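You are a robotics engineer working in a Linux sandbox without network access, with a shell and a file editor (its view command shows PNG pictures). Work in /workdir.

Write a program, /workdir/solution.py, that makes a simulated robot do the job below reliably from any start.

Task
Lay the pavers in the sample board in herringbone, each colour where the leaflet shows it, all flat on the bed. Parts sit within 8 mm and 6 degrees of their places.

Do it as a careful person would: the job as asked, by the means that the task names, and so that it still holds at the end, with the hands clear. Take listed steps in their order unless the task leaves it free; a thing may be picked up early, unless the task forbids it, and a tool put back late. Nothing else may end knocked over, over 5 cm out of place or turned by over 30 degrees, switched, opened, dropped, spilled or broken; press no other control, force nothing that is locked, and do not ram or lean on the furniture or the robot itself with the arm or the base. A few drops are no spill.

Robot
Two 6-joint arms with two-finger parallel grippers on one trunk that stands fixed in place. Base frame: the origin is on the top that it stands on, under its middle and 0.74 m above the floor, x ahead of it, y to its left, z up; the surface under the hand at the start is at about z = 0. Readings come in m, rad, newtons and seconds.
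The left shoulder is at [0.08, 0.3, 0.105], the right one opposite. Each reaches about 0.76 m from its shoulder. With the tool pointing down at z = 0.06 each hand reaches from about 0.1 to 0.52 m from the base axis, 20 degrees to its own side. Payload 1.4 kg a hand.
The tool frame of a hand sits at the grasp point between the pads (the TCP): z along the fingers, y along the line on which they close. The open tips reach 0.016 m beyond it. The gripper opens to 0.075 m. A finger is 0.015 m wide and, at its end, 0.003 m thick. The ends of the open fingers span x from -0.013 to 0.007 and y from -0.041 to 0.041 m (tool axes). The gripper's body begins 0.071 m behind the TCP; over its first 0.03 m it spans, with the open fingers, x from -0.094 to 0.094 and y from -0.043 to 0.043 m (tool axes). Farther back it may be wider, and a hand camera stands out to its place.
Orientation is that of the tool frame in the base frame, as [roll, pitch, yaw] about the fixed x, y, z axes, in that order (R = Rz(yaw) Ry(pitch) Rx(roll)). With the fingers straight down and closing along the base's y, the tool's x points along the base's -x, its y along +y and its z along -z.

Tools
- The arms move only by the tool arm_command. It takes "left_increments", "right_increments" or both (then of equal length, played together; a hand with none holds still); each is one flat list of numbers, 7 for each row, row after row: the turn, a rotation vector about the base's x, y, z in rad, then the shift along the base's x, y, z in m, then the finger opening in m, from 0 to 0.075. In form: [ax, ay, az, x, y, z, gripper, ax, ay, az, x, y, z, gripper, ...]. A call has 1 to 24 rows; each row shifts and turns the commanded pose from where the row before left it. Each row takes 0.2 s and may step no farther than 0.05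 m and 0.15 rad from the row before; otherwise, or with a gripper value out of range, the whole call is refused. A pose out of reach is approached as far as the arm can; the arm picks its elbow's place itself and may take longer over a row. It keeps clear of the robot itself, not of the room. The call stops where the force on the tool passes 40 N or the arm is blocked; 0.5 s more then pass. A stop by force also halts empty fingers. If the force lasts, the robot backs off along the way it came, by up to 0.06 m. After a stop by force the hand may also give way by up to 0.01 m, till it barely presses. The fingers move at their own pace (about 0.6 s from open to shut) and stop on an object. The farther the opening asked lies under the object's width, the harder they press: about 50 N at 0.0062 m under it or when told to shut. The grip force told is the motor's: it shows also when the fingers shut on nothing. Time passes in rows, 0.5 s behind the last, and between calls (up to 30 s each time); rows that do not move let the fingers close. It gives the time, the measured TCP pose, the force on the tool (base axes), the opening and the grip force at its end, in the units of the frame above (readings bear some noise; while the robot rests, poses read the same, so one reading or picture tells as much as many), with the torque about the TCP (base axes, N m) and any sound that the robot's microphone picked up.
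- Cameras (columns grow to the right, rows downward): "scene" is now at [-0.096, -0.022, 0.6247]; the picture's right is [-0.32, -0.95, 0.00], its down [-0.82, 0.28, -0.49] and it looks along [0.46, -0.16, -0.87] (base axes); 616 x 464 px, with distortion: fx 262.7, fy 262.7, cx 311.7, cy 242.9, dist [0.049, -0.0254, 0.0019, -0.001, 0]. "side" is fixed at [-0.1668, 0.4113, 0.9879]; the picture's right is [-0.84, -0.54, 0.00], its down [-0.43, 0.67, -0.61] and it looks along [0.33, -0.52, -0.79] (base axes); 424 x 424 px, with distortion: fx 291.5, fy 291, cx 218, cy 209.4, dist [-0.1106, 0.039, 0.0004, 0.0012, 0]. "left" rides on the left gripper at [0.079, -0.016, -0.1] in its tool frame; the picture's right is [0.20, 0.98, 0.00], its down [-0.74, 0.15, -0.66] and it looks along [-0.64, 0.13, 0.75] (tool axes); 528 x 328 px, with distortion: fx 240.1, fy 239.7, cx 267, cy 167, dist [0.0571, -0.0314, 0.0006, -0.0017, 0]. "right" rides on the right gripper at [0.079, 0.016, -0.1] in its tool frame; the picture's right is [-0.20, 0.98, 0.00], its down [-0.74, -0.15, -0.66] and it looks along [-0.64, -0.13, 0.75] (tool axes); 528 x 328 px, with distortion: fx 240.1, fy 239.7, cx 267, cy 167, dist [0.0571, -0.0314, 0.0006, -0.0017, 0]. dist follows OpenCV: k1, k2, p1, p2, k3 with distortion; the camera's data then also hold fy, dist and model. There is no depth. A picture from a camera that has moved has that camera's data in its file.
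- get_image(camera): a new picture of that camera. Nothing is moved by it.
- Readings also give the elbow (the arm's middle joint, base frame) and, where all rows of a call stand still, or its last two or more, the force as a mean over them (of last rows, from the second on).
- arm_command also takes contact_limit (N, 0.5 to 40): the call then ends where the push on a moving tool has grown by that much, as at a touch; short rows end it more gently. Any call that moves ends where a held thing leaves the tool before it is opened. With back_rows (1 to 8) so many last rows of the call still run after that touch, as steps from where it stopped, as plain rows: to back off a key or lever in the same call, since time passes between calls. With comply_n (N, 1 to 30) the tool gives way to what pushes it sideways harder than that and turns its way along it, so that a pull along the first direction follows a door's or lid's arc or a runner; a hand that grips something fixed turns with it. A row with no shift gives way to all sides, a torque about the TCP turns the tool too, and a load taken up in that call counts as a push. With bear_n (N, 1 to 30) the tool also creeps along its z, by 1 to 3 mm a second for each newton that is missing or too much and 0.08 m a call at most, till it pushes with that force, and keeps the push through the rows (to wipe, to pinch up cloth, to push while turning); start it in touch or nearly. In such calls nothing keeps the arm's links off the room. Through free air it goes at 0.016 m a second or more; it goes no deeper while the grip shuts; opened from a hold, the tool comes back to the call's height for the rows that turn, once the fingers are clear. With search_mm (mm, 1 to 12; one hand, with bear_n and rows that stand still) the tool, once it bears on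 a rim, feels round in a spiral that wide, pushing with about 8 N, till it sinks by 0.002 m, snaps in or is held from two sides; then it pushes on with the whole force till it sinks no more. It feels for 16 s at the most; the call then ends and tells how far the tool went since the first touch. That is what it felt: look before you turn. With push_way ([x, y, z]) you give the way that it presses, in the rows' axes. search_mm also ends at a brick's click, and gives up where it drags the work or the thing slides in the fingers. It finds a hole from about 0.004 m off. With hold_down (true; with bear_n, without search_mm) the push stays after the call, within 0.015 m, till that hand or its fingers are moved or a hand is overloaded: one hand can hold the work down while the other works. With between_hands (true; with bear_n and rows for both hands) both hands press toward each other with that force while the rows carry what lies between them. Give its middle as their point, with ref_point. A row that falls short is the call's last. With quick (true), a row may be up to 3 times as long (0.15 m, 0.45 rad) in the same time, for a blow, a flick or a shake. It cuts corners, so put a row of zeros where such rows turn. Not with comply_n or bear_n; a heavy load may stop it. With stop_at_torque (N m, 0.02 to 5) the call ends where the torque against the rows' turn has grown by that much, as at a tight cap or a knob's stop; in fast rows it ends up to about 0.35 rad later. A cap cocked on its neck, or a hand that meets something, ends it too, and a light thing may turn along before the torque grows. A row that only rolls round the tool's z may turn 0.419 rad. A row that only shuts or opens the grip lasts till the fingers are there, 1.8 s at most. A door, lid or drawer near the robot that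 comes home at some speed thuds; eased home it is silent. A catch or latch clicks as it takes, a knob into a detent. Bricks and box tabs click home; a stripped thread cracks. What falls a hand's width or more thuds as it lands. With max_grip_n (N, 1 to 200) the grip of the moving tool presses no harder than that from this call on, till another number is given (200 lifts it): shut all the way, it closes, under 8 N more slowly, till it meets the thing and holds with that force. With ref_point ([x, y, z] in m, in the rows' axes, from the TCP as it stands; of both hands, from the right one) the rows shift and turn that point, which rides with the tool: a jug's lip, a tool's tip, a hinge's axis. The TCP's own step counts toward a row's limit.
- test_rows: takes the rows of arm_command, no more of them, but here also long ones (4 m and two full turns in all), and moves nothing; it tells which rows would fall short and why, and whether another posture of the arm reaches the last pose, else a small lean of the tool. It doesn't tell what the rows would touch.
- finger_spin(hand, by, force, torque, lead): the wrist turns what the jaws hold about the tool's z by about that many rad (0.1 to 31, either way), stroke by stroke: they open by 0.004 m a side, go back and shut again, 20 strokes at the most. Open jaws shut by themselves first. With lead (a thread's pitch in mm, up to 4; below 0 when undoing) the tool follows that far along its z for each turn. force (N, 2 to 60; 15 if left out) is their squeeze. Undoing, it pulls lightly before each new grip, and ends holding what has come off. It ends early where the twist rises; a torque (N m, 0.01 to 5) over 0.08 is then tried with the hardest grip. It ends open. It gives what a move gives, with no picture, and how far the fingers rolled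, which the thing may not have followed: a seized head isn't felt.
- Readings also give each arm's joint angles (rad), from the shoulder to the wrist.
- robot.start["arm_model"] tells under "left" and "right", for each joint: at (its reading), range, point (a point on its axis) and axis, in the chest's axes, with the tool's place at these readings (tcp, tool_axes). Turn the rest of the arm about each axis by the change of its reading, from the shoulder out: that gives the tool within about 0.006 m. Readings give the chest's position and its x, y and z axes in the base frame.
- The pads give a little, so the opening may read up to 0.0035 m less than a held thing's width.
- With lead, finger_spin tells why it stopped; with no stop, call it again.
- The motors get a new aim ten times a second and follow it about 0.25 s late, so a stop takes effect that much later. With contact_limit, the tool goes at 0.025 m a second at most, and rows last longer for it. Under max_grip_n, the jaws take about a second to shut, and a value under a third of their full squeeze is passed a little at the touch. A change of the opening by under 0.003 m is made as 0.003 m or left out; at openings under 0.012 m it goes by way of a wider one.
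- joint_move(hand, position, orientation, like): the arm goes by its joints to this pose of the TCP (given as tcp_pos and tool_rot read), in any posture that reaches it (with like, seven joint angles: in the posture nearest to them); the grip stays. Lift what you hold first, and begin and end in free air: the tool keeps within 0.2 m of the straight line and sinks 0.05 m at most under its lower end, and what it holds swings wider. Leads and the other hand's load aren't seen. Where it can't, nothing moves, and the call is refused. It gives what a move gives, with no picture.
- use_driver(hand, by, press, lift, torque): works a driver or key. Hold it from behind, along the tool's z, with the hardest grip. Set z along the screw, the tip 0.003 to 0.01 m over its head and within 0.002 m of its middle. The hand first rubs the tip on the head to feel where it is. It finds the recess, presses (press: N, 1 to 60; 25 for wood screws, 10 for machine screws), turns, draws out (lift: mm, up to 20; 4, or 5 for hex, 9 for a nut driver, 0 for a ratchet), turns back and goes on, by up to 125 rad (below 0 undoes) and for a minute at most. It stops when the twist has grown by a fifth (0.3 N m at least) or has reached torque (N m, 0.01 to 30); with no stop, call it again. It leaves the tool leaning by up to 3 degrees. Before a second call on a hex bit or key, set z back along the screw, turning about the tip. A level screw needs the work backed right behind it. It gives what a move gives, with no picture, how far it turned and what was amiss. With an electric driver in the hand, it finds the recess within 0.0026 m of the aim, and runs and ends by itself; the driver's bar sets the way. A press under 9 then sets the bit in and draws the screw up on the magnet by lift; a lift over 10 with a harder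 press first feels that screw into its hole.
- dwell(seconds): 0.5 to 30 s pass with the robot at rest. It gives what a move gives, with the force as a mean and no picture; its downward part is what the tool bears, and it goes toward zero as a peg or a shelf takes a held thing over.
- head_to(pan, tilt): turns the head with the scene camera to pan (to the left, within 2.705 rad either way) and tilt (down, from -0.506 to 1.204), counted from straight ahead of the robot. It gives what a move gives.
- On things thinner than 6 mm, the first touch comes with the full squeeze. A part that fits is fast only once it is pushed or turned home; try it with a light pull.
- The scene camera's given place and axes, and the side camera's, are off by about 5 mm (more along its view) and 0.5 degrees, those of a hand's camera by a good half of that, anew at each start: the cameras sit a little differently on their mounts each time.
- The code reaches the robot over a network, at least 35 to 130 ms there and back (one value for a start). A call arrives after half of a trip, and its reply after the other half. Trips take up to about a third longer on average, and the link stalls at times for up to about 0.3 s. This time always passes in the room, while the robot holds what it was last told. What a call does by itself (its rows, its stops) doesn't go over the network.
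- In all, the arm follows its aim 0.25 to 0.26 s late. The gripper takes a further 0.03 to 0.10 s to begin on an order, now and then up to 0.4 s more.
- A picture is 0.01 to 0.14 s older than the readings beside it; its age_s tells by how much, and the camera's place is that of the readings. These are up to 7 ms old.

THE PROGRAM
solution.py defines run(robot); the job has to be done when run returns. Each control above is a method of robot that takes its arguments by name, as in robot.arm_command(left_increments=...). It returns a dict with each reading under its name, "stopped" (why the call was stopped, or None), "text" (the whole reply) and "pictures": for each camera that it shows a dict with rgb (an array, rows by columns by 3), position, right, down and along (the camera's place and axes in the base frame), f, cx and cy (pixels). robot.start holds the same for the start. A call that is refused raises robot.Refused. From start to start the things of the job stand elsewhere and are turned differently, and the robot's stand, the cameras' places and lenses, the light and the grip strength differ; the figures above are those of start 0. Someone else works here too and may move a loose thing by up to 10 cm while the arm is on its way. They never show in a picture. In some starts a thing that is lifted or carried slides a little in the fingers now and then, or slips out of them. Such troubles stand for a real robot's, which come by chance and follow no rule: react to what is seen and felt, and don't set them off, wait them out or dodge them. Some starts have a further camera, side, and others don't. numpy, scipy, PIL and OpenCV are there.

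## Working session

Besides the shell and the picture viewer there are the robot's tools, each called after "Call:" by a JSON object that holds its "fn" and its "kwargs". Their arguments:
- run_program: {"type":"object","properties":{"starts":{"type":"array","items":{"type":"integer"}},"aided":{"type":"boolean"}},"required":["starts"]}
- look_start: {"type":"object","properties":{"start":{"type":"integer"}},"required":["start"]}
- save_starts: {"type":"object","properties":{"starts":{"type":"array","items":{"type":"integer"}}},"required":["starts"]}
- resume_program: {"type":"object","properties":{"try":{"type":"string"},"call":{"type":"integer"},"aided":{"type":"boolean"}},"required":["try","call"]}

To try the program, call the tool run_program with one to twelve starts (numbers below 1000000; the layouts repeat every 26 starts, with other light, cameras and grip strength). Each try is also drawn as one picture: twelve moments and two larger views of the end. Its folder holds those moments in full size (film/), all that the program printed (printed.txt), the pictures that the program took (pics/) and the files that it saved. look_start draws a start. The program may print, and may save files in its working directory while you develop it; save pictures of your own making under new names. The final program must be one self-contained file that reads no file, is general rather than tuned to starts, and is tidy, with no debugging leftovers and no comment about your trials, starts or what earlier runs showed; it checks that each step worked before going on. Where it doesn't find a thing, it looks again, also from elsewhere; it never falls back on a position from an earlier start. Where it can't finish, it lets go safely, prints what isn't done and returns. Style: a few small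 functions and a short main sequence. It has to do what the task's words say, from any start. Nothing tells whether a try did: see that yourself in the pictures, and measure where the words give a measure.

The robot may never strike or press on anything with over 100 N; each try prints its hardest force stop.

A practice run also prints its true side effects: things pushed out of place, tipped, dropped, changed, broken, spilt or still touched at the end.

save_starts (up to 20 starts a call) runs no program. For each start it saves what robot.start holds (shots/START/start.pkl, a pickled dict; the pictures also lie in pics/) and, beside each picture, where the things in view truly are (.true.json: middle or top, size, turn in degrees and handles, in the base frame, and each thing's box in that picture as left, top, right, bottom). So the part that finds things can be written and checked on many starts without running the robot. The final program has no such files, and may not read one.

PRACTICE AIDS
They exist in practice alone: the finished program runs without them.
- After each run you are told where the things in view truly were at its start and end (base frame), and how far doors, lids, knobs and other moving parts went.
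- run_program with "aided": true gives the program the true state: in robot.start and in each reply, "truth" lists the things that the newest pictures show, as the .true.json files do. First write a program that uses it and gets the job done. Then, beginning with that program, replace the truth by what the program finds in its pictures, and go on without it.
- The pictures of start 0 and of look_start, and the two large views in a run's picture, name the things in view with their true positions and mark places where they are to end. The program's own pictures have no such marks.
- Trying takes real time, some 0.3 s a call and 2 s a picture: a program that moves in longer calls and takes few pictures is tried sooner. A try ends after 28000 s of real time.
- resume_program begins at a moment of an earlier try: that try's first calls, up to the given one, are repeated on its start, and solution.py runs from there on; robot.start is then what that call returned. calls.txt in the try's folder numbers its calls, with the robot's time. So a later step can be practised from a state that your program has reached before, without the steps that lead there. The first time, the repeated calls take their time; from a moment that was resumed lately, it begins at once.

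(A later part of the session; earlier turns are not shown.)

View /tmp/a.png

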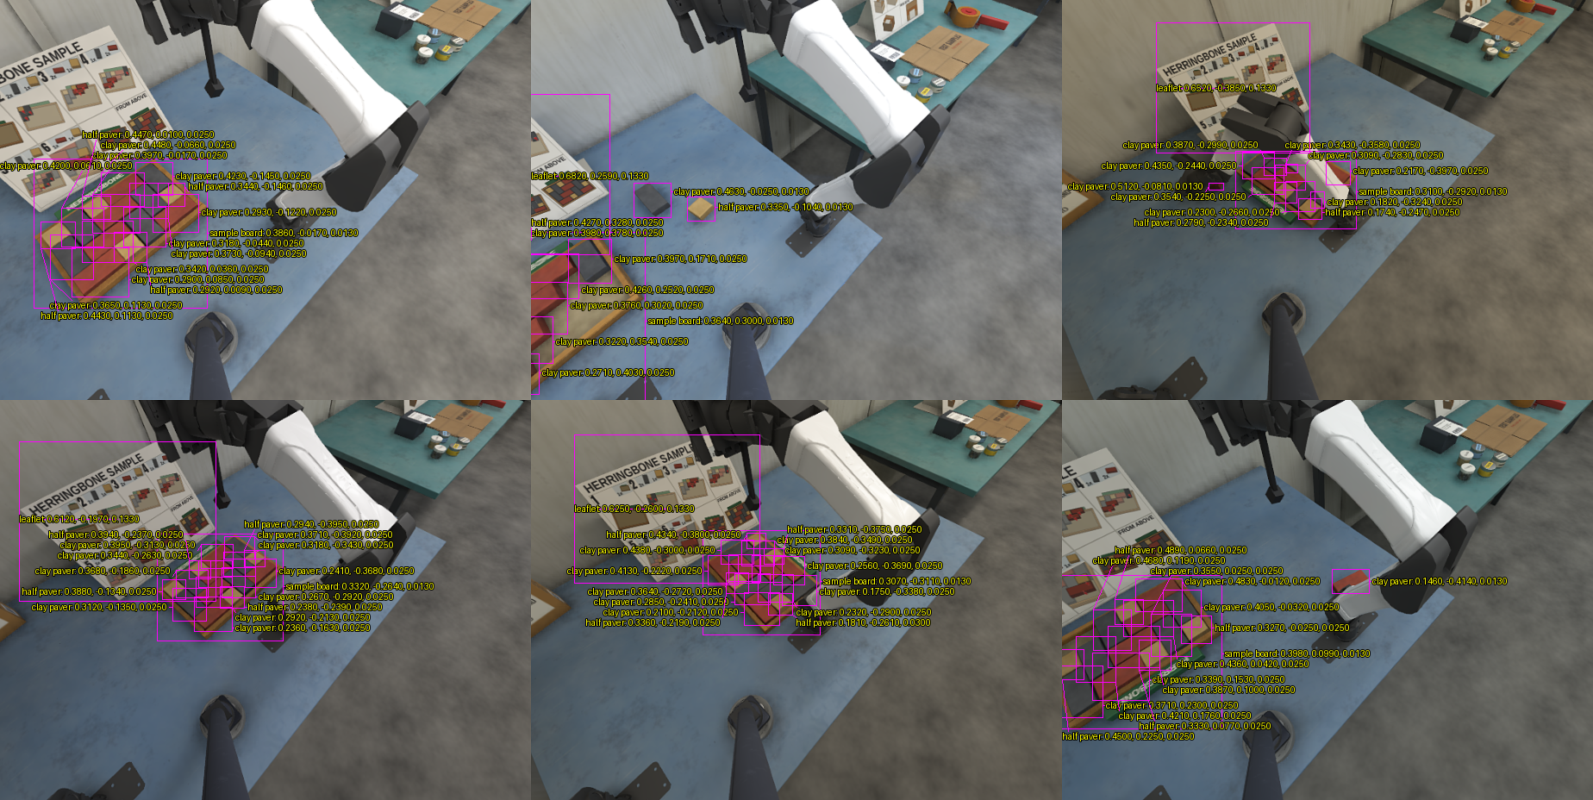

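```bash
cd /workdir && wc -l src/*.py && cat src/a_base.py src/b_vision.py
```

```text
   71 src/a_base.py
  284 src/b_vision.py
  250 src/c_arm.py
   69 src/d_world.py
  165 src/e_plan.py
  251 src/f_steps.py
   93 src/z_debug.py
 1183 total
"""Lay the pavers in the sample board in herringbone, in the order of the leaflet.

The head camera finds the board and the pavers. Each paver is gripped by its top edge and steered
by the hand camera, which fits box models to the edges in its pictures. Units: m and rad.
"""
from itertools import product

import cv2
import numpy as np
from numpy.linalg import inv, norm
from scipy import ndimage
from scipy.linalg import block_diag
from scipy.spatial.transform import Rotation

# ---------------------------------------------------------------- the job

WIDTH, THICK, CHAMFER, PITCH = 0.05, 0.025, 0.003, 0.052
LENGTH = {"red": 0.102, "dark": 0.102, "buff": 0.05}
INNER, RIM, RIM_TOP, BED = np.array([0.156, 0.104]), 0.013, 0.026, 0.012
LAID_TOP = BED + THICK

# The leaflet's steps, seen with the board's label on top: colour, column and row of the middle.
# Dark pavers stand upright in that view. The last two numbers move a paver by so many mm to the
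# right and up, closer to those before it, which leaves room for the ones that go in between.
PATTERN = [
    ("buff", 0, 0, -0.5, 0.3), ("dark", 0, 1.5, -0.5, 1.3), ("dark", 1, 0.5, -1.7, 0.3),
    ("buff", 2, 0, -2.9, 0.3), ("red", 3.5, 0, -3.5, 0.3), ("red", 2.5, 1, -2.9, 1.3),
    ("dark", 5, 0.5, 0.5, 0.3), ("red", 1.5, 2, -1.7, 2.0), ("red", 0.5, 3, -0.5, 0.7),
    ("dark", 4, 1.5, 1.0, 1.3), ("dark", 3, 2.5, 0.7, 0.7), ("buff", 2, 3, 0.0, 0.7),
    ("buff", 5, 2, 0.3, 1.3), ("red", 4.5, 3, 0.0, 0.7),
]


class GiveUp(Exception):
    """The job cannot go on."""


# ---------------------------------------------------------------- poses (4 x 4 matrices)

def twist(step):
    """The pose of a shift and a rotation vector, six numbers."""
    place = np.eye(4)
    place[:3, 3] = step[:3]
    place[:3, :3] = cv2.Rodrigues(np.array(step[3:], float))[0]
    return place


def untwist(place):
    return np.r_[place[:3, 3], Rotation.from_matrix(place[:3, :3]).as_rotvec()]


def pose(x=0.0, y=0.0, z=0.0, roll=0.0, pitch=0.0, yaw=0.0):
    cr, cp, cy, sr, sp, sy = *np.cos([roll, pitch, yaw]), *np.sin([roll, pitch, yaw])
    return np.array([[cy * cp, cy * sp * sr - sy * cr, cy * sp * cr + sy * sr, x],
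                     [sy * cp, sy * sp * sr + cy * cr, sy * sp * cr - cy * sr, y],
                     [-sp, cp * sr, cp * cr, z], [0, 0, 0, 1]])


def apply(place, points):
    return np.asarray(points) @ place[:3, :3].T + place[:3, 3]


def planar(shift, turn):
    """The doubt (the root of a covariance) about the pose of a thing that lies flat."""
    return np.diag([shift, shift, 0, 0, 0, turn])


def spatial(shift, turn):
    return np.diag(np.repeat([shift, turn], 3))


# ---------------------------------------------------------------- things and pictures

# Lightness and two hues (see tones), each less that of the table.
TONES = {"table": (0, 0, 0), "sand": (0.02, 0.41, 0.79), "wood": (-0.04, 0.66, 1.27),
         "green": (-0.2, -0.49, 0.45), "red": (-0.13, 1.19, 1.12), "dark": (-0.13, 0.24, 0.31),
         "buff": (0.06, 0.51, 1.09), "white": (0.28, 0.24, 0.35)}
CORNERS = np.array([[x, y, z] for x in (-1, 1) for y in (-1, 1) for z in (-1, 1)], float)
EDGES = [(i, j) for i in range(8) for j in range(i) if i ^ j in (1, 2, 4)]
SIDE_SHADE, JOINT_SHADE = 0.16, np.array([-0.24, 0.07, 0.09])


def tones(rgb):
    """Colours as lightness and two hues; light and colour cast only add a constant to them."""
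    return np.log(rgb + 8) @ np.float32([[0.133, 1.5, 0.75], [0.133, -1.5, 0.75], [0.133, 0, -1.5]])


def sample(image, pixels):
    flat = pixels.reshape(-1, pixels.shape[-2], 2).astype(np.float32)
    found = cv2.remap(image, flat, None, cv2.INTER_LINEAR)
    return found.reshape(pixels.shape[:-1] + image.shape[2:])


class Thing:
    """A rigid thing made of boxes, each with its middle, half size, colour and side shade."""

    def __init__(self, kind, place, half, boxes):
        self.kind, self.place, self.half, self.boxes = kind, place, np.array(half), boxes
        points, ways = [], []
        for middle, size, _, _ in boxes:
            for a, b in (middle + CORNERS * size)[EDGES,]:
                count = max(int(norm(b - a) / 0.003), 1)
                points += list(a + np.outer(np.arange(count) + 0.5, b - a) / count)
                ways += [(b - a) / count] * count
        self.points, self.ways = np.array(points), np.array(ways)
        self.doubt = planar(0, 0)

    def corners(self):
        return apply(self.place, CORNERS * self.half)


def new_paver(kind, place):
    half = np.array([LENGTH[kind], WIDTH, THICK]) / 2
    body = ([0, 0, -CHAMFER / 2], half - [0, 0, CHAMFER / 2], kind, SIDE_SHADE)
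    crown = ([0, 0, half[2] - CHAMFER / 2], [*half[:2] - CHAMFER, CHAMFER / 2], kind, 0)
    return Thing(kind, place, half, [body, crown])


def new_board(place):
    """The board, with its origin on the table under its middle and y toward its label."""
    (a, b), z = INNER, RIM_TOP / 2
    boxes = [([0, s * (b + RIM / 2), z], [a + RIM, RIM / 2, z], "wood", SIDE_SHADE) for s in (1, -1)]
    boxes += [([s * (a + RIM / 2), 0, z], [RIM / 2, b, z], "wood", SIDE_SHADE) for s in (1, -1)]
    boxes += [([0, 0, BED / 2], [a, b, BED / 2], "sand", 0),
              ([0, b + RIM + 0.0163, 0.0113], [0.11, 0.0163, 0.0113], "green", 0)]
    return Thing("board", place, [a + RIM, b + RIM, RIM_TOP], boxes)


def gap(things, points, axes=2):
    """The least distance from each point to the things, from above or in space; below 0 inside one."""
    return np.min([(abs(apply(inv(thing.place), points) - middle) - size)[..., :axes].max(-1)
                   for thing in things for middle, size, _, _ in thing.boxes], 0)


class View:
    """A picture freed of distortion. Its camera sits at mount on a holder that is at place."""

    def __init__(self, picture):
        self.focal = np.array([picture["f"], picture.get("fy", picture["f"])])
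        self.centre = np.array([picture["cx"], picture["cy"]])
        lens = np.vstack([np.c_[np.diag(self.focal), self.centre], [0, 0, 1]])
        size = picture["rgb"].shape[1::-1]
        dist = np.array(picture.get("dist", np.zeros(5)), float)
        source, _ = cv2.initUndistortRectifyMap(lens, dist, None, lens, size, cv2.CV_32FC2)
        self.rgb = cv2.remap(np.float32(picture["rgb"]), source, None, cv2.INTER_CUBIC).clip(0, 255)
        self.usable = np.uint8(((source > 1) & (source < np.subtract(size, 2))).all(2))
        axes = Rotation.from_matrix(np.c_[picture["right"], picture["down"], picture["along"]])
        self.place, self.mount = twist([*picture["position"], *axes.as_rotvec()]), np.eye(4)

    def camera(self):
        return self.place @ self.mount

    def project(self, points):
        local = apply(inv(self.camera()), points)
        return local[..., :2] / np.maximum(local[..., 2:], 0.003) * self.focal + self.centre

    def paint(self, image, points, value):
        """Fill the outline of a convex body in an image of this view's size."""
        cv2.fillConvexPoly(image, cv2.convexHull(np.int32(self.project(points).round())), value)

    def render(self, scene, pixels):
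        """The depth and the tones that the scene would show at these pixels."""
        camera = self.camera()
        rays = np.c_[(pixels - self.centre) / self.focal, np.ones(len(pixels))] @ camera[:3, :3].T
        depth = camera[2, 3] / np.maximum(-rays[:, 2], 1e-3)
        tone, faces = np.zeros_like(rays), np.zeros_like(rays)
        for thing in scene:
            slow, eye = 1 / (rays @ thing.place[:3, :3] + 1e-12), apply(inv(thing.place), camera[:3, 3])
            for middle, size, colour, shade in thing.boxes:
                mid, span = (middle - eye) * slow, size * abs(slow)
                enter = (mid - span).max(1)
                hit = (enter > 0) & (enter < depth) & (enter < (mid + span).min(1))
                face = (np.eye(3)[(mid - span)[hit].argmax(1)] * -np.sign(slow[hit])) @ thing.place[:3, :3].T
                depth[hit], faces[hit] = enter[hit], face * (shade > 0)
                tone[hit] = TONES[colour] - np.outer(1 - abs(face[:, 2]), [shade, 0, 0])
        in_joint = faces.any(1) & (gap(scene, camera[:3, 3] + rays * depth[:, None] + 0.007 * faces, 3) < 0)
        tone[in_joint] = 0.7 * tone[in_joint] + JOINT_SHADE
        return depth, tone


# ---------------------------------------------------------------- fitting models to edges

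def visible_edges(view, scene, things):
    """Points on the things' visible edges: place, owner, pixel, normal, step in tone and trust.
    Shadows shift creases, so these are trusted less than outlines."""
    points = np.vstack([apply(t.place, t.points) for t in things])
    ways = np.vstack([t.ways @ t.place[:3, :3].T for t in things])
    owner = np.repeat(range(len(things)), [len(t.points) for t in things])
    pixels, depth = view.project(points), apply(inv(view.camera()), points)[:, 2]
    along = view.project(points + ways) - pixels
    length = norm(along, axis=1) + 1e-9
    inside = sample(cv2.erode(view.usable, np.ones((7, 7)), borderValue=0), pixels) > 0
    keep = inside & (depth > 0.03) & (np.diff(np.cumsum(length) // 5, prepend=0) > 0)
    normals = along[:, ::-1] * [1, -1] / length[:, None]
    points, owner, pixels, depth, normals = (a[keep] for a in (points, owner, pixels, depth, normals))
    seen, tone = view.render(scene, np.vstack([pixels, pixels + normals, pixels - normals]))
    beyond, steps = seen.reshape(3, -1) - depth, np.subtract(*np.split(tone, 3)[1:])
    sharp = np.array([t.kind != "board" for t in things])[owner]  # the rim's shading is too soft
    keep = (beyond[0] > -0.0007) & (norm(steps[:, 1:], axis=1) + sharp * abs(steps[:, 0]) > 0.06)
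    trust = np.where(beyond.max(0) > 0.025 * depth, 1, 0.3)
    return [a[keep] for a in (points, owner, pixels, normals, steps, trust)]


def edge_scores(view, pixels, normals, steps, reach):
    """Along each normal: how like the expected step the picture is, and where its edges peak."""
    offsets = np.arange(-reach - 2, reach + 2.1, 0.5)
    lines = pixels[:, None] + offsets[:, None] * normals[:, None]
    along = normals[:, None, ::-1] * [-1, 1]
    rgb = np.mean([sample(view.rgb, lines + k * along) for k in (-2, -1, 0, 1, 2)], 0)
    usable, tone = sample(view.usable, lines), tones(rgb)
    found, size = tone[:, 8:] - tone[:, :-8], norm(steps, axis=1)[:, None]
    agree = np.maximum(np.einsum("ntc,nc->nt", found, steps) / size, 0)
    score = np.minimum(agree / (0.6 * size), 1) * (agree / (norm(found, axis=2) + 1e-6)) ** 2
    slope = norm(rgb[:, 5:-1] - rgb[:, 1:-5], axis=2)
    a, b, c = slope[:, :-2], slope[:, 1:-1], slope[:, 2:]
    peak = (b >= a) & (b > c)
    where = offsets[4:-4] + 0.25 * peak * (a - c) / np.minimum(a - 2 * b + c, -1e-6)
    return score * usable[:, 8:] * usable[:, :-8] * peak, where


def coarse_step(effect, score, reach):
    """Search at random for the step, in units of the doubt, that brings most points onto edges."""
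    basis, gain, ways = np.linalg.svd(effect, full_matrices=False)
    basis, ways, gain = (basis * gain)[:, :6], ways[:6], gain[:6] / np.sqrt(len(effect)) + 1e-9
    random = np.random.default_rng(0)
    trials = random.normal(size=(4000, 6)) * 1.3
    for blur in np.geomspace(reach / 6, 1, 6):
        spread = ndimage.maximum_filter1d(score, int(4 * blur) | 1, mode="constant")
        spread = np.pad(ndimage.gaussian_filter1d(spread, blur), ((0, 0), (1, 1)))
        index = (2 * (trials @ basis.T + reach) + 1.5).astype(int).clip(0, spread.shape[1] - 1)
        value = spread[np.arange(len(spread)), index].mean(1) - 0.003 * (trials ** 2).sum(1)
        best = trials[np.argsort(-value)[:60]]
        trials = np.vstack([best, best.repeat(25, 0)
                            + random.normal(size=(1500, 6)) * np.minimum(0.5, 0.5 * blur / gain)])
    return best[0] @ ways


def fine_step(effect, score, where, trust, done):
    """Robust least squares on the edges nearby. Gives the step, its covariance and each point's support."""
    step = np.zeros_like(done)
    for width in np.geomspace(2, 0.7, 6):
        weight = score * np.exp(-0.5 * ((where - (effect @ step)[:, None]) / width) ** 2)
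        weight /= weight.sum(1, keepdims=True) + 0.08
        support, scaled = weight.sum(1), effect.T * trust / (1.5 * width) ** 2
        covariance = inv(scaled * support @ effect + np.eye(len(done)))
        step = covariance @ (scaled @ (weight * where).sum(1) - done)
    return step, covariance, support


def align(view, scene, doubt, reaches=(40, 12, 4, 4)):
    """Move the things in doubt, and the view if it is there too, till their edges meet the picture's,
    and narrow their doubts. Gives for each thing the share of its edges that the picture bears out."""
    things = [mover for mover in doubt if mover is not view]
    first, spread = [mover.place for mover in doubt], block_diag(*doubt.values())
    done = np.zeros(len(spread))
    for reach in reaches:
        points, owner, pixels, normals, steps, trust = visible_edges(view, scene, things)
        if len(points) < 10:
            return dict.fromkeys(things, 0)
        pull = np.stack([((view.project(points + 1e-4 * axis) - pixels) * normals).sum(1) / 1e-4
                         for axis in np.eye(3)], 1)
        effect = []
        for mover in doubt:
            local = pull @ mover.place[:3, :3]
            sign = -1 if mover is view else (owner == things.index(mover))[:, None]
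            effect.append(sign * np.c_[local, np.cross(apply(inv(mover.place), points), local)])
        effect = np.hstack(effect) @ spread
        score, where = edge_scores(view, pixels, normals, steps, reach)
        if reach > 5:
            step = coarse_step(effect, score, reach)
        else:
            step, covariance, support = fine_step(effect, score, where, trust, done)
        done += step
        for mover, place, change in zip(doubt, first, (spread @ done).reshape(-1, 6)):
            mover.place = place @ twist(change)
    for k, mover in enumerate(doubt):
        doubt[mover] = doubt[mover] @ np.linalg.cholesky(covariance[6 * k:6 * k + 6, 6 * k:6 * k + 6])
    return {t: support[owner == k].sum() / max((owner == k).sum(), 10) for k, t in enumerate(things)}


# ---------------------------------------------------------------- finding things on the table

CELL = 0.004
GRID = np.stack(np.meshgrid(np.arange(-0.2, 0.85, CELL), np.arange(-0.95, 0.95, CELL), [0],
                            indexing="ij"), -1)[:, :, 0]


def colour_masks(view):
    """A mask for each colour, judged against the table, which is the bluest large area."""
    tone = tones(cv2.GaussianBlur(view.rgb, (0, 0), 0.7))
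    usable = tone[view.usable > 0]
    table = np.median(usable[usable[:, 2] < np.quantile(usable[:, 2], 0.25)], 0)
    misfit = [norm((tone - table - known) * [0.75, 1, 1], axis=2) for known in TONES.values()]
    nearest = np.argmin(misfit, 0)
    return {name: np.float32(nearest == k) * view.usable for k, name in enumerate(TONES)}


def from_above(view, mask, height):
    return sample(mask, view.project(GRID + [0, 0, height]))


def band(half, yaw, inner, outer):
    """A filter that averages over what lies between two margins around a turned rectangle."""
    count = int((norm(half[:2]) + 0.03) / CELL)
    grid = np.moveaxis(np.mgrid[-count:count + 1, -count:count + 1], 0, -1) * CELL
    beyond = (abs(grid @ pose(yaw=yaw)[:2, :2]) - half[:2]).max(2)
    inside = np.float32((beyond > inner) & (beyond <= outer))
    return inside / inside.sum()


def matches(half, layers, least):
    """Poses (x, y, yaw) of a rectangle where the weighted bands of the layers sum up best."""
    yaws = np.arange(0, np.pi, np.pi / 24)
    scores = np.array([sum(cv2.filter2D(layer, -1, sum(w * band(half, yaw, a, b) for a, b, w in bands))
                           for layer, bands in layers) for yaw in yaws])
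    best, found = scores.max(0), []
    while best.max() > least and len(found) < 8:
        cell = np.unravel_index(best.argmax(), best.shape)
        found.append(pose(*GRID[cell], yaw=yaws[scores[:, cell[0], cell[1]].argmax()]))
        best[norm(GRID - GRID[cell], axis=2) < 1.6 * half[1]] = 0
    return found


def find_board(view, masks):
    """The board in this view, and how well it fits."""
    tan = from_above(view, masks["wood"] + masks["buff"] + masks["sand"], RIM_TOP)
    filled = tan + from_above(view, masks["red"] + masks["dark"], RIM_TOP)
    layers = [(tan, [(-RIM, 0, 0.7), (0.015, 0.03, -0.7)]), (filled, [(-1, 0, 0.3)])]
    for place in matches(INNER + RIM, layers, 0.55)[:1]:
        label = np.mgrid[-0.11:0.11:0.004, 0.12:0.16:0.004, 0.016:0.017].reshape(3, -1).T
        turns = [place, place @ pose(yaw=np.pi)]
        green = [sample(masks["green"], view.project(apply(turn, label))).mean() for turn in turns]
        board = new_board(turns[np.argmax(green)])
        fit = align(view, [board], {board: planar(0.01, 0.05) + spatial(0.002, 0.005)}, (12, 4, 4))[board]
        if np.ptp(green) > 0.03:
            board.place = pose(*board.place[:2, 3], yaw=untwist(board.place)[5])
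            return board, fit
    return None, 0


def find_pavers(view, masks):
    """The pavers that lie flat on the table in this view, each with how well it fits."""
    table = np.maximum(*(from_above(view, masks["table"], z) for z in (0, THICK)))
    found = []
    for kind in LENGTH:
        mask = masks[kind] + (masks["wood"] + masks["sand"] if kind == "buff" else 0)
        foot = np.minimum(*(from_above(view, mask, z) for z in (0.002, THICK - CHAMFER)))
        layers = [(foot, [(-1, -0.002, 0.8), (0.004, 0.012, -0.6)]), (table, [(0.004, 0.016, 0.2)])]
        for place in matches(np.array([LENGTH[kind], WIDTH]) / 2, layers, 0.62):
            paver = new_paver(kind, pose(z=THICK / 2) @ place)
            if sample(view.usable, view.project(paver.corners())).all():
                found.append((paver, align(view, [paver], {paver: planar(0.005, 0.1)}, (4, 4))[paver]))
    return found
```

```bash
cd /workdir && cat src/c_arm.py src/d_world.py
```

```text
# ---------------------------------------------------------------- the arms

UPPER_ARM, FOREARM, FOREARM_BEND, NECK, SHOULDER = 0.264, 0.2522, 0.2402, 0.074, (0.02, 0.105)
DOWN = pose(pitch=np.pi)
WRIST_TO_TOOL = DOWN @ pose(0.044, 0, 0.1663)
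LOWEST = np.array([-2.4, -1.0, 0.36, -1.52, -1.5, -2.04])
HIGHEST = np.array([2.4, 2.0, 2.95, 1.52, 1.5, 2.04])
FRICTION = np.array([6, 14, 12, 10, 10, 10]) * 1e-3  # about how far each joint trails its command
TOLERANCE = np.array([18, 18, 6, 0.6, 0.6, 1.5]) * 1e-3  # of the turn and shift in a short move
# The errors of the readings: offsets of the joints, a shift of the foot, and a rest in the tool
# frame that wanders as the arm moves.
BIAS_DOUBT = np.repeat([0.035, 0.012, 0.003, 0.012], [6, 3, 3, 3])
PARKED, DRAWN_IN = np.array([0, -0.5, 1.7, 0.6, 0, 0]), np.array([0, 0.24, 1.54, 1.36, 0, 0])
OPEN, HOVER = 0.075, 0.05

# A finger in the tool frame, y counted from its pad: its lowest point, the tip's outline as the
# hand camera sees it, and its hull. BAR is the gripper's body.
TIP = np.array([-2, 0, 15.5]) * 1e-3
TIP_OUTLINE = np.array([(8.3, 5.3, -14), (8.2, 1.8, 12.2), (8.2, -0.6, 12.2), (-3.5, -0.8, 14.5),
                        (-14, -0.8, 0)]) * 1e-3
FINGER = np.array([(9, 3, 14), (9, -2, 14), (-4, -2, 16), (-45, -2, -50), (9, 26, -52), (9, 26, -90),
                   (9, 0, -90)]) * 1e-3
BAR = np.array([(x, y, z) for x, z in ((5, -58), (30, -100)) for y in (-60, 60)]) * 1e-3


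def tool_at(joints):
    """The tool's pose in the frame of the arm's foot."""
    yaw, shoulder, elbow, wrist, side, roll = joints
    fore, tilt = shoulder + elbow - FOREARM_BEND, shoulder + elbow + wrist - np.pi
    links, angles = np.array([UPPER_ARM, FOREARM, -NECK]), np.array([shoulder, fore, tilt])
    out, up = SHOULDER[0] + links @ np.sin(angles), SHOULDER[1] + links @ np.cos(angles)
    return pose(yaw=yaw) @ pose(out, 0, up, side, tilt) @ pose(yaw=roll) @ WRIST_TO_TOOL


def joints_at(tool):
    """The inverse of tool_at, also for arrays of poses. Out of reach, the elbow is straight."""
    x, y, z = np.moveaxis((tool @ inv(WRIST_TO_TOOL))[..., :3, :], (-2, -1), (0, 1))
    yaw = np.arctan2(y[3], x[3])
    x, y = x * np.cos(yaw) + y * np.sin(yaw), y * np.cos(yaw) - x * np.sin(yaw)
    tilt = np.arctan2(x[2], z[2])
    out, up = x[3] + NECK * np.sin(tilt) - SHOULDER[0], z[3] + NECK * np.cos(tilt) - SHOULDER[1]
    cosine = (out ** 2 + up ** 2 - UPPER_ARM ** 2 - FOREARM ** 2) / (2 * UPPER_ARM * FOREARM)
    bend = np.arccos(np.clip(cosine, -1, 1))
    shoulder = np.arctan2(out, up) - np.arctan2(FOREARM * np.sin(bend), UPPER_ARM + FOREARM * np.cos(bend))
    elbow = bend + FOREARM_BEND
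    return np.stack([yaw, shoulder, elbow, tilt + np.pi - shoulder - elbow,
                     -np.arcsin(np.clip(y[2], -1, 1)), np.arctan2(y[0], y[1])], -1)


def row_between(a, b):
    """The turn and shift of an arm_command row that leads from one tool pose to another."""
    return np.r_[untwist(b @ inv(a))[3:], b[:3, 3] - a[:3, 3]]


def both_fingers(points, opening):
    return [(points + [0, opening / 2, 0]) * [1, side, 1] for side in (-1, 1)]


def fingertip_shift(view, opening):
    """How far the fingertips lie from where the view, placed at the origin, has them; or None."""
    grey, shifts = view.rgb.mean(2), np.mgrid[-12:12.1:0.5, -12:12.1:0.5].reshape(2, -1).T
    effects, found = [], []
    for side, outline in zip((-1, 1), both_fingers(TIP_OUTLINE, opening)):
        corners, pixels, outward = view.project(outline), [], []
        for a, b in zip(corners, corners[1:]):
            count = max(int(norm(b - a) / 1.5), 2)
            pixels += list(a + np.outer(np.arange(count) + 0.5, b - a) / count)
            outward += [(b - a)[::-1] * [-side, side] / norm(b - a)] * count
        pixels = pixels + shifts[:, None]
        contrast = np.tanh((sample(grey, pixels + outward) - sample(grey, pixels - outward)) / 25).mean(1)
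        if contrast.max() < 0.35:
            return None
        found += list(np.average(shifts, 0, np.maximum(contrast - 0.9 * contrast.max(), 0)))
        effects += list((view.project(outline[1] + np.eye(3) * 1e-3) - corners[1]).T * 1e3)
    shift = np.linalg.lstsq(effects, found, rcond=None)[0]
    return shift if norm(effects @ shift - found) < 2 else None


class Arm:
    """An arm with its hand camera. It learns from its pictures where its tool truly is."""

    def __init__(self, robot, side):
        self.robot, self.side = robot, side
        self.foot = pose(*np.add(robot.start["arm_model"][side]["point"][0], robot.start["chest position"])[:2])
        self.read(robot.start)
        self.command, self.grip = self.joints, OPEN
        self.sag, self.roughness, self.heading = np.zeros(6), np.ones(6), np.zeros(6)
        self.bias, self.covariance = np.zeros(len(BIAS_DOUBT)), np.diag(BIAS_DOUBT ** 2)
        self.mount = inv(self.place()) @ View(robot.start["pictures"][side]).place
        self.tip_shifts = []
        self.held, self.hold = None, None  # the paver in the fingers and its pose in the tool frame

    def read(self, reply):
        tool = pose(*reply[self.side + "_tcp_pos"], *reply[self.side + "_tool_rot"])
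        self.joints, self.opening = joints_at(inv(self.foot) @ tool), reply[self.side + "_opening"]

    def place(self, change=0):
        """The tool's true pose, as far as it is known."""
        bias = self.bias + change
        return pose(*bias[6:9]) @ self.foot @ tool_at(self.joints + bias[:6]) @ twist(bias[9:])

    def joints_for(self, place):
        return joints_at(inv(pose(*self.bias[6:9]) @ self.foot) @ place @ inv(twist(self.bias[9:]))) - self.bias[:6]

    def rows(self, commands):
        tools = [tool_at(joints) for joints in [self.command, *commands]]
        rows = [[*row_between(a, b), self.grip] for a, b in zip(tools, tools[1:])]
        return [{self.side + "_increments": np.ravel(rows[k:k + 24]).tolist()} for k in range(0, len(rows), 24)]

    def play(self, commands):
        """Send joint commands as rows. False if the arm was stopped or fell short."""
        before = self.joints
        for rows in self.rows(commands):
            reply = self.robot.arm_command(**rows)
            done = not reply["stopped"] and not any("out of reach" in key for key in reply)
            if not done:
                break
        self.read(reply)
        self.forget(0.08 + 1.5 * norm(self.joints - before))
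        self.command = commands[-1] if done else self.joints
        if done:
            self.note_lag(self.joints - before)
        return done

    def friction(self):
        """The shoulder's friction grows with its load."""
        return self.roughness * FRICTION * [1, 1 + 1.2 * np.sin(max(self.joints[1], 0)), 1, 1, 1, 1]

    def note_lag(self, step):
        """Learn each joint's sag and friction from how far it trails its command after this step."""
        lag, moved = self.command - self.joints - self.sag, abs(step) > 0.005
        way = np.where(moved, np.sign(step), np.sign(lag) * (abs(lag) > self.friction()))
        turned = (way * self.heading < 0) & (norm(step) < 0.4)
        self.roughness = np.clip(self.roughness * (1 + 0.3 * turned * (way * lag / self.friction() - 1)), 0.6, 1.8)
        self.sag += abs(way) * lag - way * self.friction()
        self.heading = np.where(moved, way, self.heading)

    def move(self, goal, pace=0.035):
        """Go to these joint angles at so many m a row, leading each joint by its sag and friction."""
        way = np.sign(goal - self.joints) * (abs(goal - self.joints) > 1e-4)
        lead = np.where(way == 0, self.command - self.joints, self.sag + way * self.friction())
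        tools = [tool_at(joints) for joints in np.linspace(self.joints, goal, 9)]
        rows = np.array([row_between(a, b) for a, b in zip(tools, tools[1:])])
        count = 8 * max(norm(rows[:, :3], axis=1).max() / 4, norm(rows[:, 3:], axis=1).max()) / pace
        commands = np.linspace(self.joints, goal, int(count) + 2) + lead
        return self.play(np.clip([*commands, commands[-1]], LOWEST, HIGHEST))

    def best_step(self, goal):
        """A step to these joint angles that leaves out joints which would add more scatter than they mend."""
        point = self.hold @ pose(z=-THICK / 2) if self.held else pose(*TIP)
        effect = np.array([row_between(self.place() @ point, self.place(step) @ point) / TOLERANCE
                           for step in np.eye(6, len(self.bias)) * 1e-4]).T / 1e-4
        wanted, options = effect @ (goal - self.joints), []
        for used in product((0, 1), repeat=6):
            step = np.linalg.lstsq(effect * used, wanted, rcond=1e-6)[0] * used
            scatter = np.where(step * self.heading < 0, 0.35 * self.friction(), 0.001) * used
            options.append((norm(effect @ step - wanted) ** 2 + norm(effect * scatter) ** 2, step))
        return min(options, key=lambda option: option[0])[1]

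    def go(self, place, pace=0.01):
        """A short move. Where the shoulder or the elbow turns back, a small step first takes up their slack."""
        goal = self.joints_for(place)
        if (goal < LOWEST + 0.02).any() or (goal > HIGHEST - 0.02).any():
            return False
        step = self.best_step(goal)
        if (step * self.heading < 0)[1:3].any() and abs(step[1:3]).max() > 0.04:
            if not self.move(self.joints + step * 0.025 / abs(step[1:3]).max(), pace):
                return False
            step = self.best_step(goal)
        return self.move(self.joints + step, pace)

    def drawn_in(self, joints):
        """The posture near this one in which the arm swings round clear of everything."""
        inward = -np.sign(self.foot[1, 3])
        return np.r_[inward * min(inward * joints[0], 0.85), DRAWN_IN[1:5], joints[5]]

    def travel(self, place):
        """A long move, from above one place to above another."""
        goal = self.joints_for(pose(z=HOVER) @ place)
        for joints in (self.drawn_in(self.joints), self.drawn_in(goal), goal):
            if not self.move(joints) and not self.move(joints):
                return False
        return True

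    def can_reach(self, place):
        """Ask the robot whether its own body leaves room to travel there, and some more to steer."""
        above = self.joints_for(pose(z=HOVER) @ place)
        around = [self.joints_for(pose(x, y, -0.003) @ place) for x, y in 0.005 * CORNERS[::2, :2]]
        path = [self.drawn_in(self.joints), *np.linspace(self.drawn_in(self.joints), self.drawn_in(above), 7)[1:],
                *np.linspace(self.drawn_in(above), above, 8)[1:], *np.clip(around, LOWEST, HIGHEST)]
        return not any("fall short" in key for key in self.robot.test_rows(**self.rows(path)[0]))

    def park(self, posture=PARKED, outward=0):
        """Raise the arm out of the way."""
        goal = posture + np.eye(6)[0] * outward * np.sign(self.foot[1, 3])
        if self.place()[2, 3] < 0.2:
            self.move(self.drawn_in(self.joints))
        if abs(self.joints - goal).max() > 0.15:
            self.move(goal)

    def set_grip(self, opening):
        self.grip = opening
        self.play([self.command])
        self.forget(0.3)

    def lift(self):
        """Straight up, till the fingertips hover; a second time, since the sag changes with the load."""
        goal = pose(z=max(HOVER + THICK - apply(self.place(), TIP)[2], 0.01)) @ self.place()
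        for _ in range(2):
            self.move(np.clip(self.joints_for(goal), LOWEST, HIGHEST), 0.01)

    def holding(self):
        return abs(self.opening - WIDTH) < 0.006

    def picture(self):
        """A view from the hand camera with the fingers masked."""
        view = View(self.robot.get_image(camera=self.side)["pictures"][self.side])
        view.place, view.mount = np.eye(4), self.mount
        if self.opening > 0.07 and len(self.tip_shifts) < 9:
            shift = fingertip_shift(view, self.opening)
            self.tip_shifts += [] if shift is None else [shift]
        if self.tip_shifts:
            view.mount = pose(*-np.median(self.tip_shifts, 0)) @ self.mount
        for part in [*both_fingers(FINGER, self.opening), BAR]:
            view.paint(view.usable, part, 0)
        view.place = self.place()
        return view

    def doubt(self):
        """The doubt about the tool's pose, and the covariance of the bias with that pose."""
        back = inv(self.place())
        effect = np.array([untwist(back @ self.place(step)) for step in np.eye(len(self.bias)) * 1e-4]).T / 1e-4
        return np.linalg.cholesky(effect @ self.covariance @ effect.T), self.covariance @ effect.T

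    def learn(self, seen, doubt):
        """A Kalman filter's step: the tool was seen at this pose, and this doubt is left."""
        before, link = self.doubt()
        gain = link @ inv(before @ before.T)
        self.covariance -= gain @ (before @ before.T - doubt @ doubt.T) @ gain.T
        self.bias += gain @ untwist(inv(self.place()) @ seen)
        self.bias[9:] += untwist(inv(self.place()) @ seen)

    def forget(self, share):
        """Let the bias wander by this share of its doubt; its lasting parts do so far less."""
        share = min(share, 1) * np.repeat([0.1, 1], [9, 6])
        keep = np.sqrt(1 - share ** 2)
        self.bias *= keep
        self.covariance = self.covariance * np.outer(keep, keep) + np.diag((share * BIAS_DOUBT) ** 2)


# ---------------------------------------------------------------- what stands where

HEAD_PANS, HEAD_TILT = (0.8, 0, -0.8), 1.05
STRETCHED = np.array([0, 0.3, 0.65, 0.8, 0, 0])


class World:
    """The robot, and all that it knows of the table."""

    def __init__(self, robot):
        self.robot = robot
        self.arms = [Arm(robot, side) for side in ("left", "right")]
        self.board, self.laid, self.loose = None, [], []
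        self.clear = np.zeros(GRID.shape[:2], bool)  # where nothing tall stands
        self.blocked = None  # how deep each cell lies in what is not clear
        self.setbacks = []  # tool poses at which something went wrong

    def scene(self):
        return [self.board, *self.laid, *self.loose]

    def others(self, paver):
        return [thing for thing in self.scene() if thing is not paver]


def head_views(world):
    """Pictures of the whole table, with the arms in two postures so that they hide nothing."""
    for posture in (STRETCHED, PARKED):
        for arm in world.arms:
            arm.park(posture)
        for pan in HEAD_PANS[::1 if posture is PARKED else -1]:
            world.robot.head_to(pan=pan, tilt=HEAD_TILT)
            world.robot.dwell(seconds=0.5)
            yield View(world.robot.get_image(camera="scene")["pictures"]["scene"])


def survey(world):
    """Find the board, the loose pavers and the free part of the table afresh."""
    boards, pavers = [], []
    for view in head_views(world):
        masks = colour_masks(view)
        found = [(thing, fit) for thing, fit in [find_board(view, masks), *find_pavers(view, masks)] if fit > 0.68]
        things = [thing for thing, _ in found]
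        if things:
            align(view, things, {view: spatial(0.005, 0.01), **dict.fromkeys(things, planar(0.05, 0.1))}, (4, 4, 4))
        for thing, fit in found:
            (boards if thing.kind == "board" else pavers).append((fit, thing))
            view.paint(masks["table"], apply(thing.place, CORNERS * (thing.half + 0.006)), 1)
        world.clear |= from_above(view, masks["table"], 0) > 0.5
    if boards:
        board = max(boards, key=lambda pair: pair[0])[1]
        if world.board is None or norm(board.corners() - world.board.corners(), axis=1).max() > 0.025:
            for paver in world.laid:
                paver.place = board.place @ inv(world.board.place) @ paver.place
            world.board = board
    if world.board is None:
        raise GiveUp("the board is not to be seen")
    world.loose = []
    for _, paver in sorted(pavers, key=lambda pair: -pair[0]):
        if gap(world.scene(), paver.place[:3, 3]) > 0.005:
            world.loose.append(paver)
    world.clear |= gap([world.board], GRID) < 0.01
    world.blocked = np.float32(ndimage.distance_transform_edt(~world.clear) * CELL)


def blocked_depth(world, points):
    cells = ((points[..., :2] - GRID[0, 0, :2]) / CELL).round().astype(int).clip(0, np.subtract(GRID.shape[:2], 1))
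    return world.blocked[cells[..., 0], cells[..., 1]]
```

```bash
cd /workdir && cat src/e_plan.py
```

```text
# ---------------------------------------------------------------- planning

GRIP_DEPTH = 0.009
LEANS = np.array([0, 0.15, 0.3, 0.45, 0.6, -0.15, -0.3])  # of the fingers, toward the hand camera
GRASPS = np.array([pose(z=THICK / 2 - GRIP_DEPTH) @ DOWN @ pose(pitch=lean) @ pose(*-TIP) for lean in LEANS])
HAND = np.array([(x, y, -0.085) for x in (-0.095, -0.045, 0.03, 0.1) for y in (-0.045, 0.045)])
HARD_GRASP = 2.0  # above this cost, a paver is first slid elsewhere
HOOK_TILTS, STROKES = (-0.3, 0, 0.2, 0.35, 0.5, 0.6, 0.7, 0.8, 0.9), (0.03, 0.05, 0.07, 0.09, 0.11, 0.14)
HOOK_ROOM = np.array([(x, y, 0.015) for x in (-0.01, 0.008) for y in (-0.008, 0.008)])
FINGER_ROOM = np.array([(x, y, 0) for x in (-0.015, 0.01) for y in (-0.042, -0.03, 0.03, 0.042)])


def turns(kind, place):
    """The poses in which a paver of this kind fills the same place."""
    return np.array([place @ pose(yaw=yaw) for yaw in np.arange(0, 6, np.pi / 2 if kind == "buff" else np.pi)])


def carried(places, points):
    """Points that ride with each of these poses."""
    return points @ np.swapaxes(places[..., :3, :3], -1, -2) + places[..., None, :3, 3]


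def post_room(world, tools):
    """The room between the gripper's body and the robot's own posts: the neck and the arms' feet."""
    heights = np.arange(0, 0.16, 0.03)
    posts = np.array([(-0.15 * z, 0, z, 0.02) for z in heights]
                     + [(*arm.foot[:2, 3], z, 0.04) for arm in world.arms for z in heights])
    local = (posts[:, :3] - tools[..., None, :3, 3]) @ tools[..., :3, :3]
    return (norm(np.maximum(abs(local - [0, 0, -0.135]) - [0.097, 0.045, 0.065], 0), axis=-1) - posts[:, 3]).min(-1)


def strain(world, arm, tools):
    """A cost for tool poses, near joint limits, tall things and setbacks; infinite out of reach."""
    joints = np.array([arm.joints_for(pose(z=rise) @ tools) for rise in (0, HOVER)])
    margin = np.minimum(joints - LOWEST, HIGHEST - joints).min((0, -1))
    hand, room = carried(tools, HAND), post_room(world, tools)
    cost = (3 * np.maximum(0.25 - margin, 0) + 25 * np.maximum(0.9 - joints[..., 2].min(0), 0) ** 2
            + 15 * blocked_depth(world, hand).max(-1) + 20 * np.maximum(0.06 - room, 0))
    for setback in world.setbacks:
        cost += 2 * np.maximum(1 - norm(hand - apply(setback, HAND), axis=-1).max(-1) / 0.04, 0)
    return np.where((margin > 0.08) & (room > 0.012) & (hand[..., 2].min(-1) > 0.033), cost, np.inf)


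def grasp_costs(world, kind, place, others=None):
    """For each arm, lean and turn: the cost of holding a paver at this place among others."""
    places = turns(kind, place)
    costs = np.array([strain(world, arm, places @ GRASPS[:, None]) for arm in world.arms]) + abs(LEANS)[:, None] / 2
    if others:
        costs += [300 * max(0.004 - gap(others, apply(turn, FINGER_ROOM)).min(), 0) for turn in places]
    return costs


def best_carry(source, target):
    """From the grasp costs at two places: cost, arm, lean, turn at the source, turn at the target."""
    total = source.min(2) + target.min(2)
    arm, lean = np.unravel_index(total.argmin(), total.shape)
    return total[arm, lean], arm, lean, source[arm, lean].argmin(), target[arm, lean].argmin()


def free_spots(world, paver, others):
    """Places on the table with room for this paver and the fingers."""
    room = np.array([(x, y, 0) for x in np.linspace(-1, 1, 7) for y in np.linspace(-1, 1, 5)]) * [
        paver.half[0] + 0.015, 0.055, 0]
    spots = np.array([pose(x, y, THICK / 2, yaw=yaw) for x in np.arange(0.1, 0.56, 0.03)
                      for y in np.arange(-0.6, 0.61, 0.03) for yaw in np.arange(0, 3, np.pi / 4)])
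    points = carried(spots, room)
    return spots[(gap(others, points).min(1) > 0.005) & (blocked_depth(world, points).max(1) < 0.005)]


def plan_carry(world, kind, slot):
    """The cheapest way to bring a paver of this kind to the slot, or else to where the other hand takes it.
    Gives the arm, the paver, the grasp, the goal and whether that is the slot; or None."""
    at_slot = grasp_costs(world, kind, slot)
    sources = {paver: grasp_costs(world, kind, paver.place, world.others(paver))
               for paver in world.loose if paver.kind == kind}
    easiest = min(sources, key=lambda paver: sources[paver].min())
    options = [(*best_carry(at_source, at_slot), paver, slot) for paver, at_source in sources.items()]
    if sources[easiest].min() > HARD_GRASP:
        return None
    if min(option[0] for option in options) > at_slot.min() + 1:
        for spot in free_spots(world, easiest, world.others(easiest)):
            at_spot = grasp_costs(world, kind, spot)
            cost, *first = best_carry(sources[easiest], at_spot)
            options.append((cost + best_carry(at_spot, at_slot)[0] + 0.8, *first, easiest, spot))
    cost, arm, lean, turn, goal_turn, paver, goal = min(options, key=lambda option: option[0])
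    if cost == np.inf:
        raise GiveUp(f"no hand can bring a {kind} paver to its place")
    paver.place = turns(kind, paver.place)[turn]
    return world.arms[arm], paver, GRASPS[lean], turns(kind, goal)[goal_turn], goal is slot


def hooks(paver, face):
    """Tool poses, with their openings and costs, behind the paver's rear face, in that face's frame."""
    rear = abs(face[:3, 0]) @ paver.half
    for tilt, skew, roll in product(HOOK_TILTS, (-0.6, -0.3, 0, 0.3, 0.6), np.arange(4) * np.pi / 2):
        tips = pose(-rear - 0.01 - 0.01 * np.tan(max(tilt, 0)), 0, 0.008 - THICK / 2, pitch=tilt, yaw=skew)
        yield tips @ DOWN @ pose(yaw=roll + skew) @ pose(*-TIP), 0.03 * round(np.cos(roll) ** 2), tilt ** 2 + abs(skew)


def push_cost(world, paver, face, length):
    """The cost of what is in the paver's way, and of gripping it where it ends."""
    way = np.array([paver.place @ face @ pose(x=x) @ inv(face) for x in np.arange(length, 0, -0.01)])
    swept, others = carried(way, CORNERS[::2] * paver.half), world.others(paver)
    if gap([world.board], swept).min() < 0.005:
        return np.inf
    distance = min(norm(way[0, :2, 3] - arm.foot[:2, 3]) for arm in world.arms)
    at_end = min(grasp_costs(world, paver.kind, way[0], others).min(), 20 * max(distance - 0.3, 0.2))
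    return at_end + 4 * length + 40 * blocked_depth(world, swept).max() + (gap(others, swept).min() < 0)


def plan_push(world, kind):
    """The cheapest way to slide a paver of this kind to where it is easier to grip.
    Gives the arm, the paver, the hook and the stroke in the paver's frame, and the opening."""
    options = []
    for paver, yaw in product([paver for paver in world.loose if paver.kind == kind], np.arange(4) * np.pi / 2):
        face = pose(yaw=yaw)
        tools, openings, slants = zip(*hooks(paver, face))
        for length in STROKES:
            cost = push_cost(world, paver, face, length)
            starts, ends = (paver.place @ face @ pose(x=x) @ np.array(tools) for x in (0, length + 0.015))
            room = 300 * np.maximum(0.004 - gap(world.others(paver), carried(starts, HOOK_ROOM)).min(1), 0)
            for arm in world.arms:
                costs = cost + room + strain(world, arm, starts) + strain(world, arm, ends) + slants
                best = costs.argmin()
                options.append((costs[best], arm, paver, face @ tools[best],
                                face[:3, 0] * (length + 0.015), openings[best]))
    cost, *plan = min(options, key=lambda option: option[0])
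    if cost == np.inf:
        raise GiveUp(f"no {kind} paver is within reach")
    return plan


def slot_of(step):
    """A step's place in the board's frame."""
    kind, column, row, right, up = step
    return pose((column - 2.5) * PITCH + right / 1000, (1.5 - row) * PITCH + up / 1000, BED + THICK / 2,
                yaw=np.pi / 2 * (kind == "dark"))


def within(world, paver, slot, walls, joint):
    """The slot shifted to keep a joint from these walls, or midway where there is no room for it."""
    middle, half = slot[:2, 3], abs(slot[:2, :3]) @ paver.half
    low, high = np.full(2, -np.inf), np.full(2, np.inf)
    for wall in walls:
        corners = apply(inv(world.board.place), wall)[:, :2]
        before, after = middle - half - corners.max(0), corners.min(0) - middle - half
        apart = np.maximum(before, after)
        axis = apart.argmax()
        if before[axis] > after[axis]:
            low[axis] = max(low[axis], -before[axis])
        else:
            high[axis] = min(high[axis], after[axis])
    joint = np.minimum(joint, (high - low) / 2)
    return pose(*np.clip(0, low + joint, high - joint)) @ slot


def way_in(world, paver, slot):
    """Where the paver passes the tops of the laid ones, where it passes the rim, and where it is let go."""
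    pavers = [laid.corners() for laid in world.laid]
    rim = [apply(world.board.place, middle + CORNERS * size) for middle, size, _, _ in world.board.boxes[:4]]
    final = within(world, paver, slot, pavers + rim, 0.0008)
    past_rim = within(world, paver, within(world, paver, final, rim, 0.003), pavers + rim, 0.0002)
    return [world.board.place @ aim for aim in (within(world, paver, past_rim, pavers, 0.003), past_rim, final)]
```

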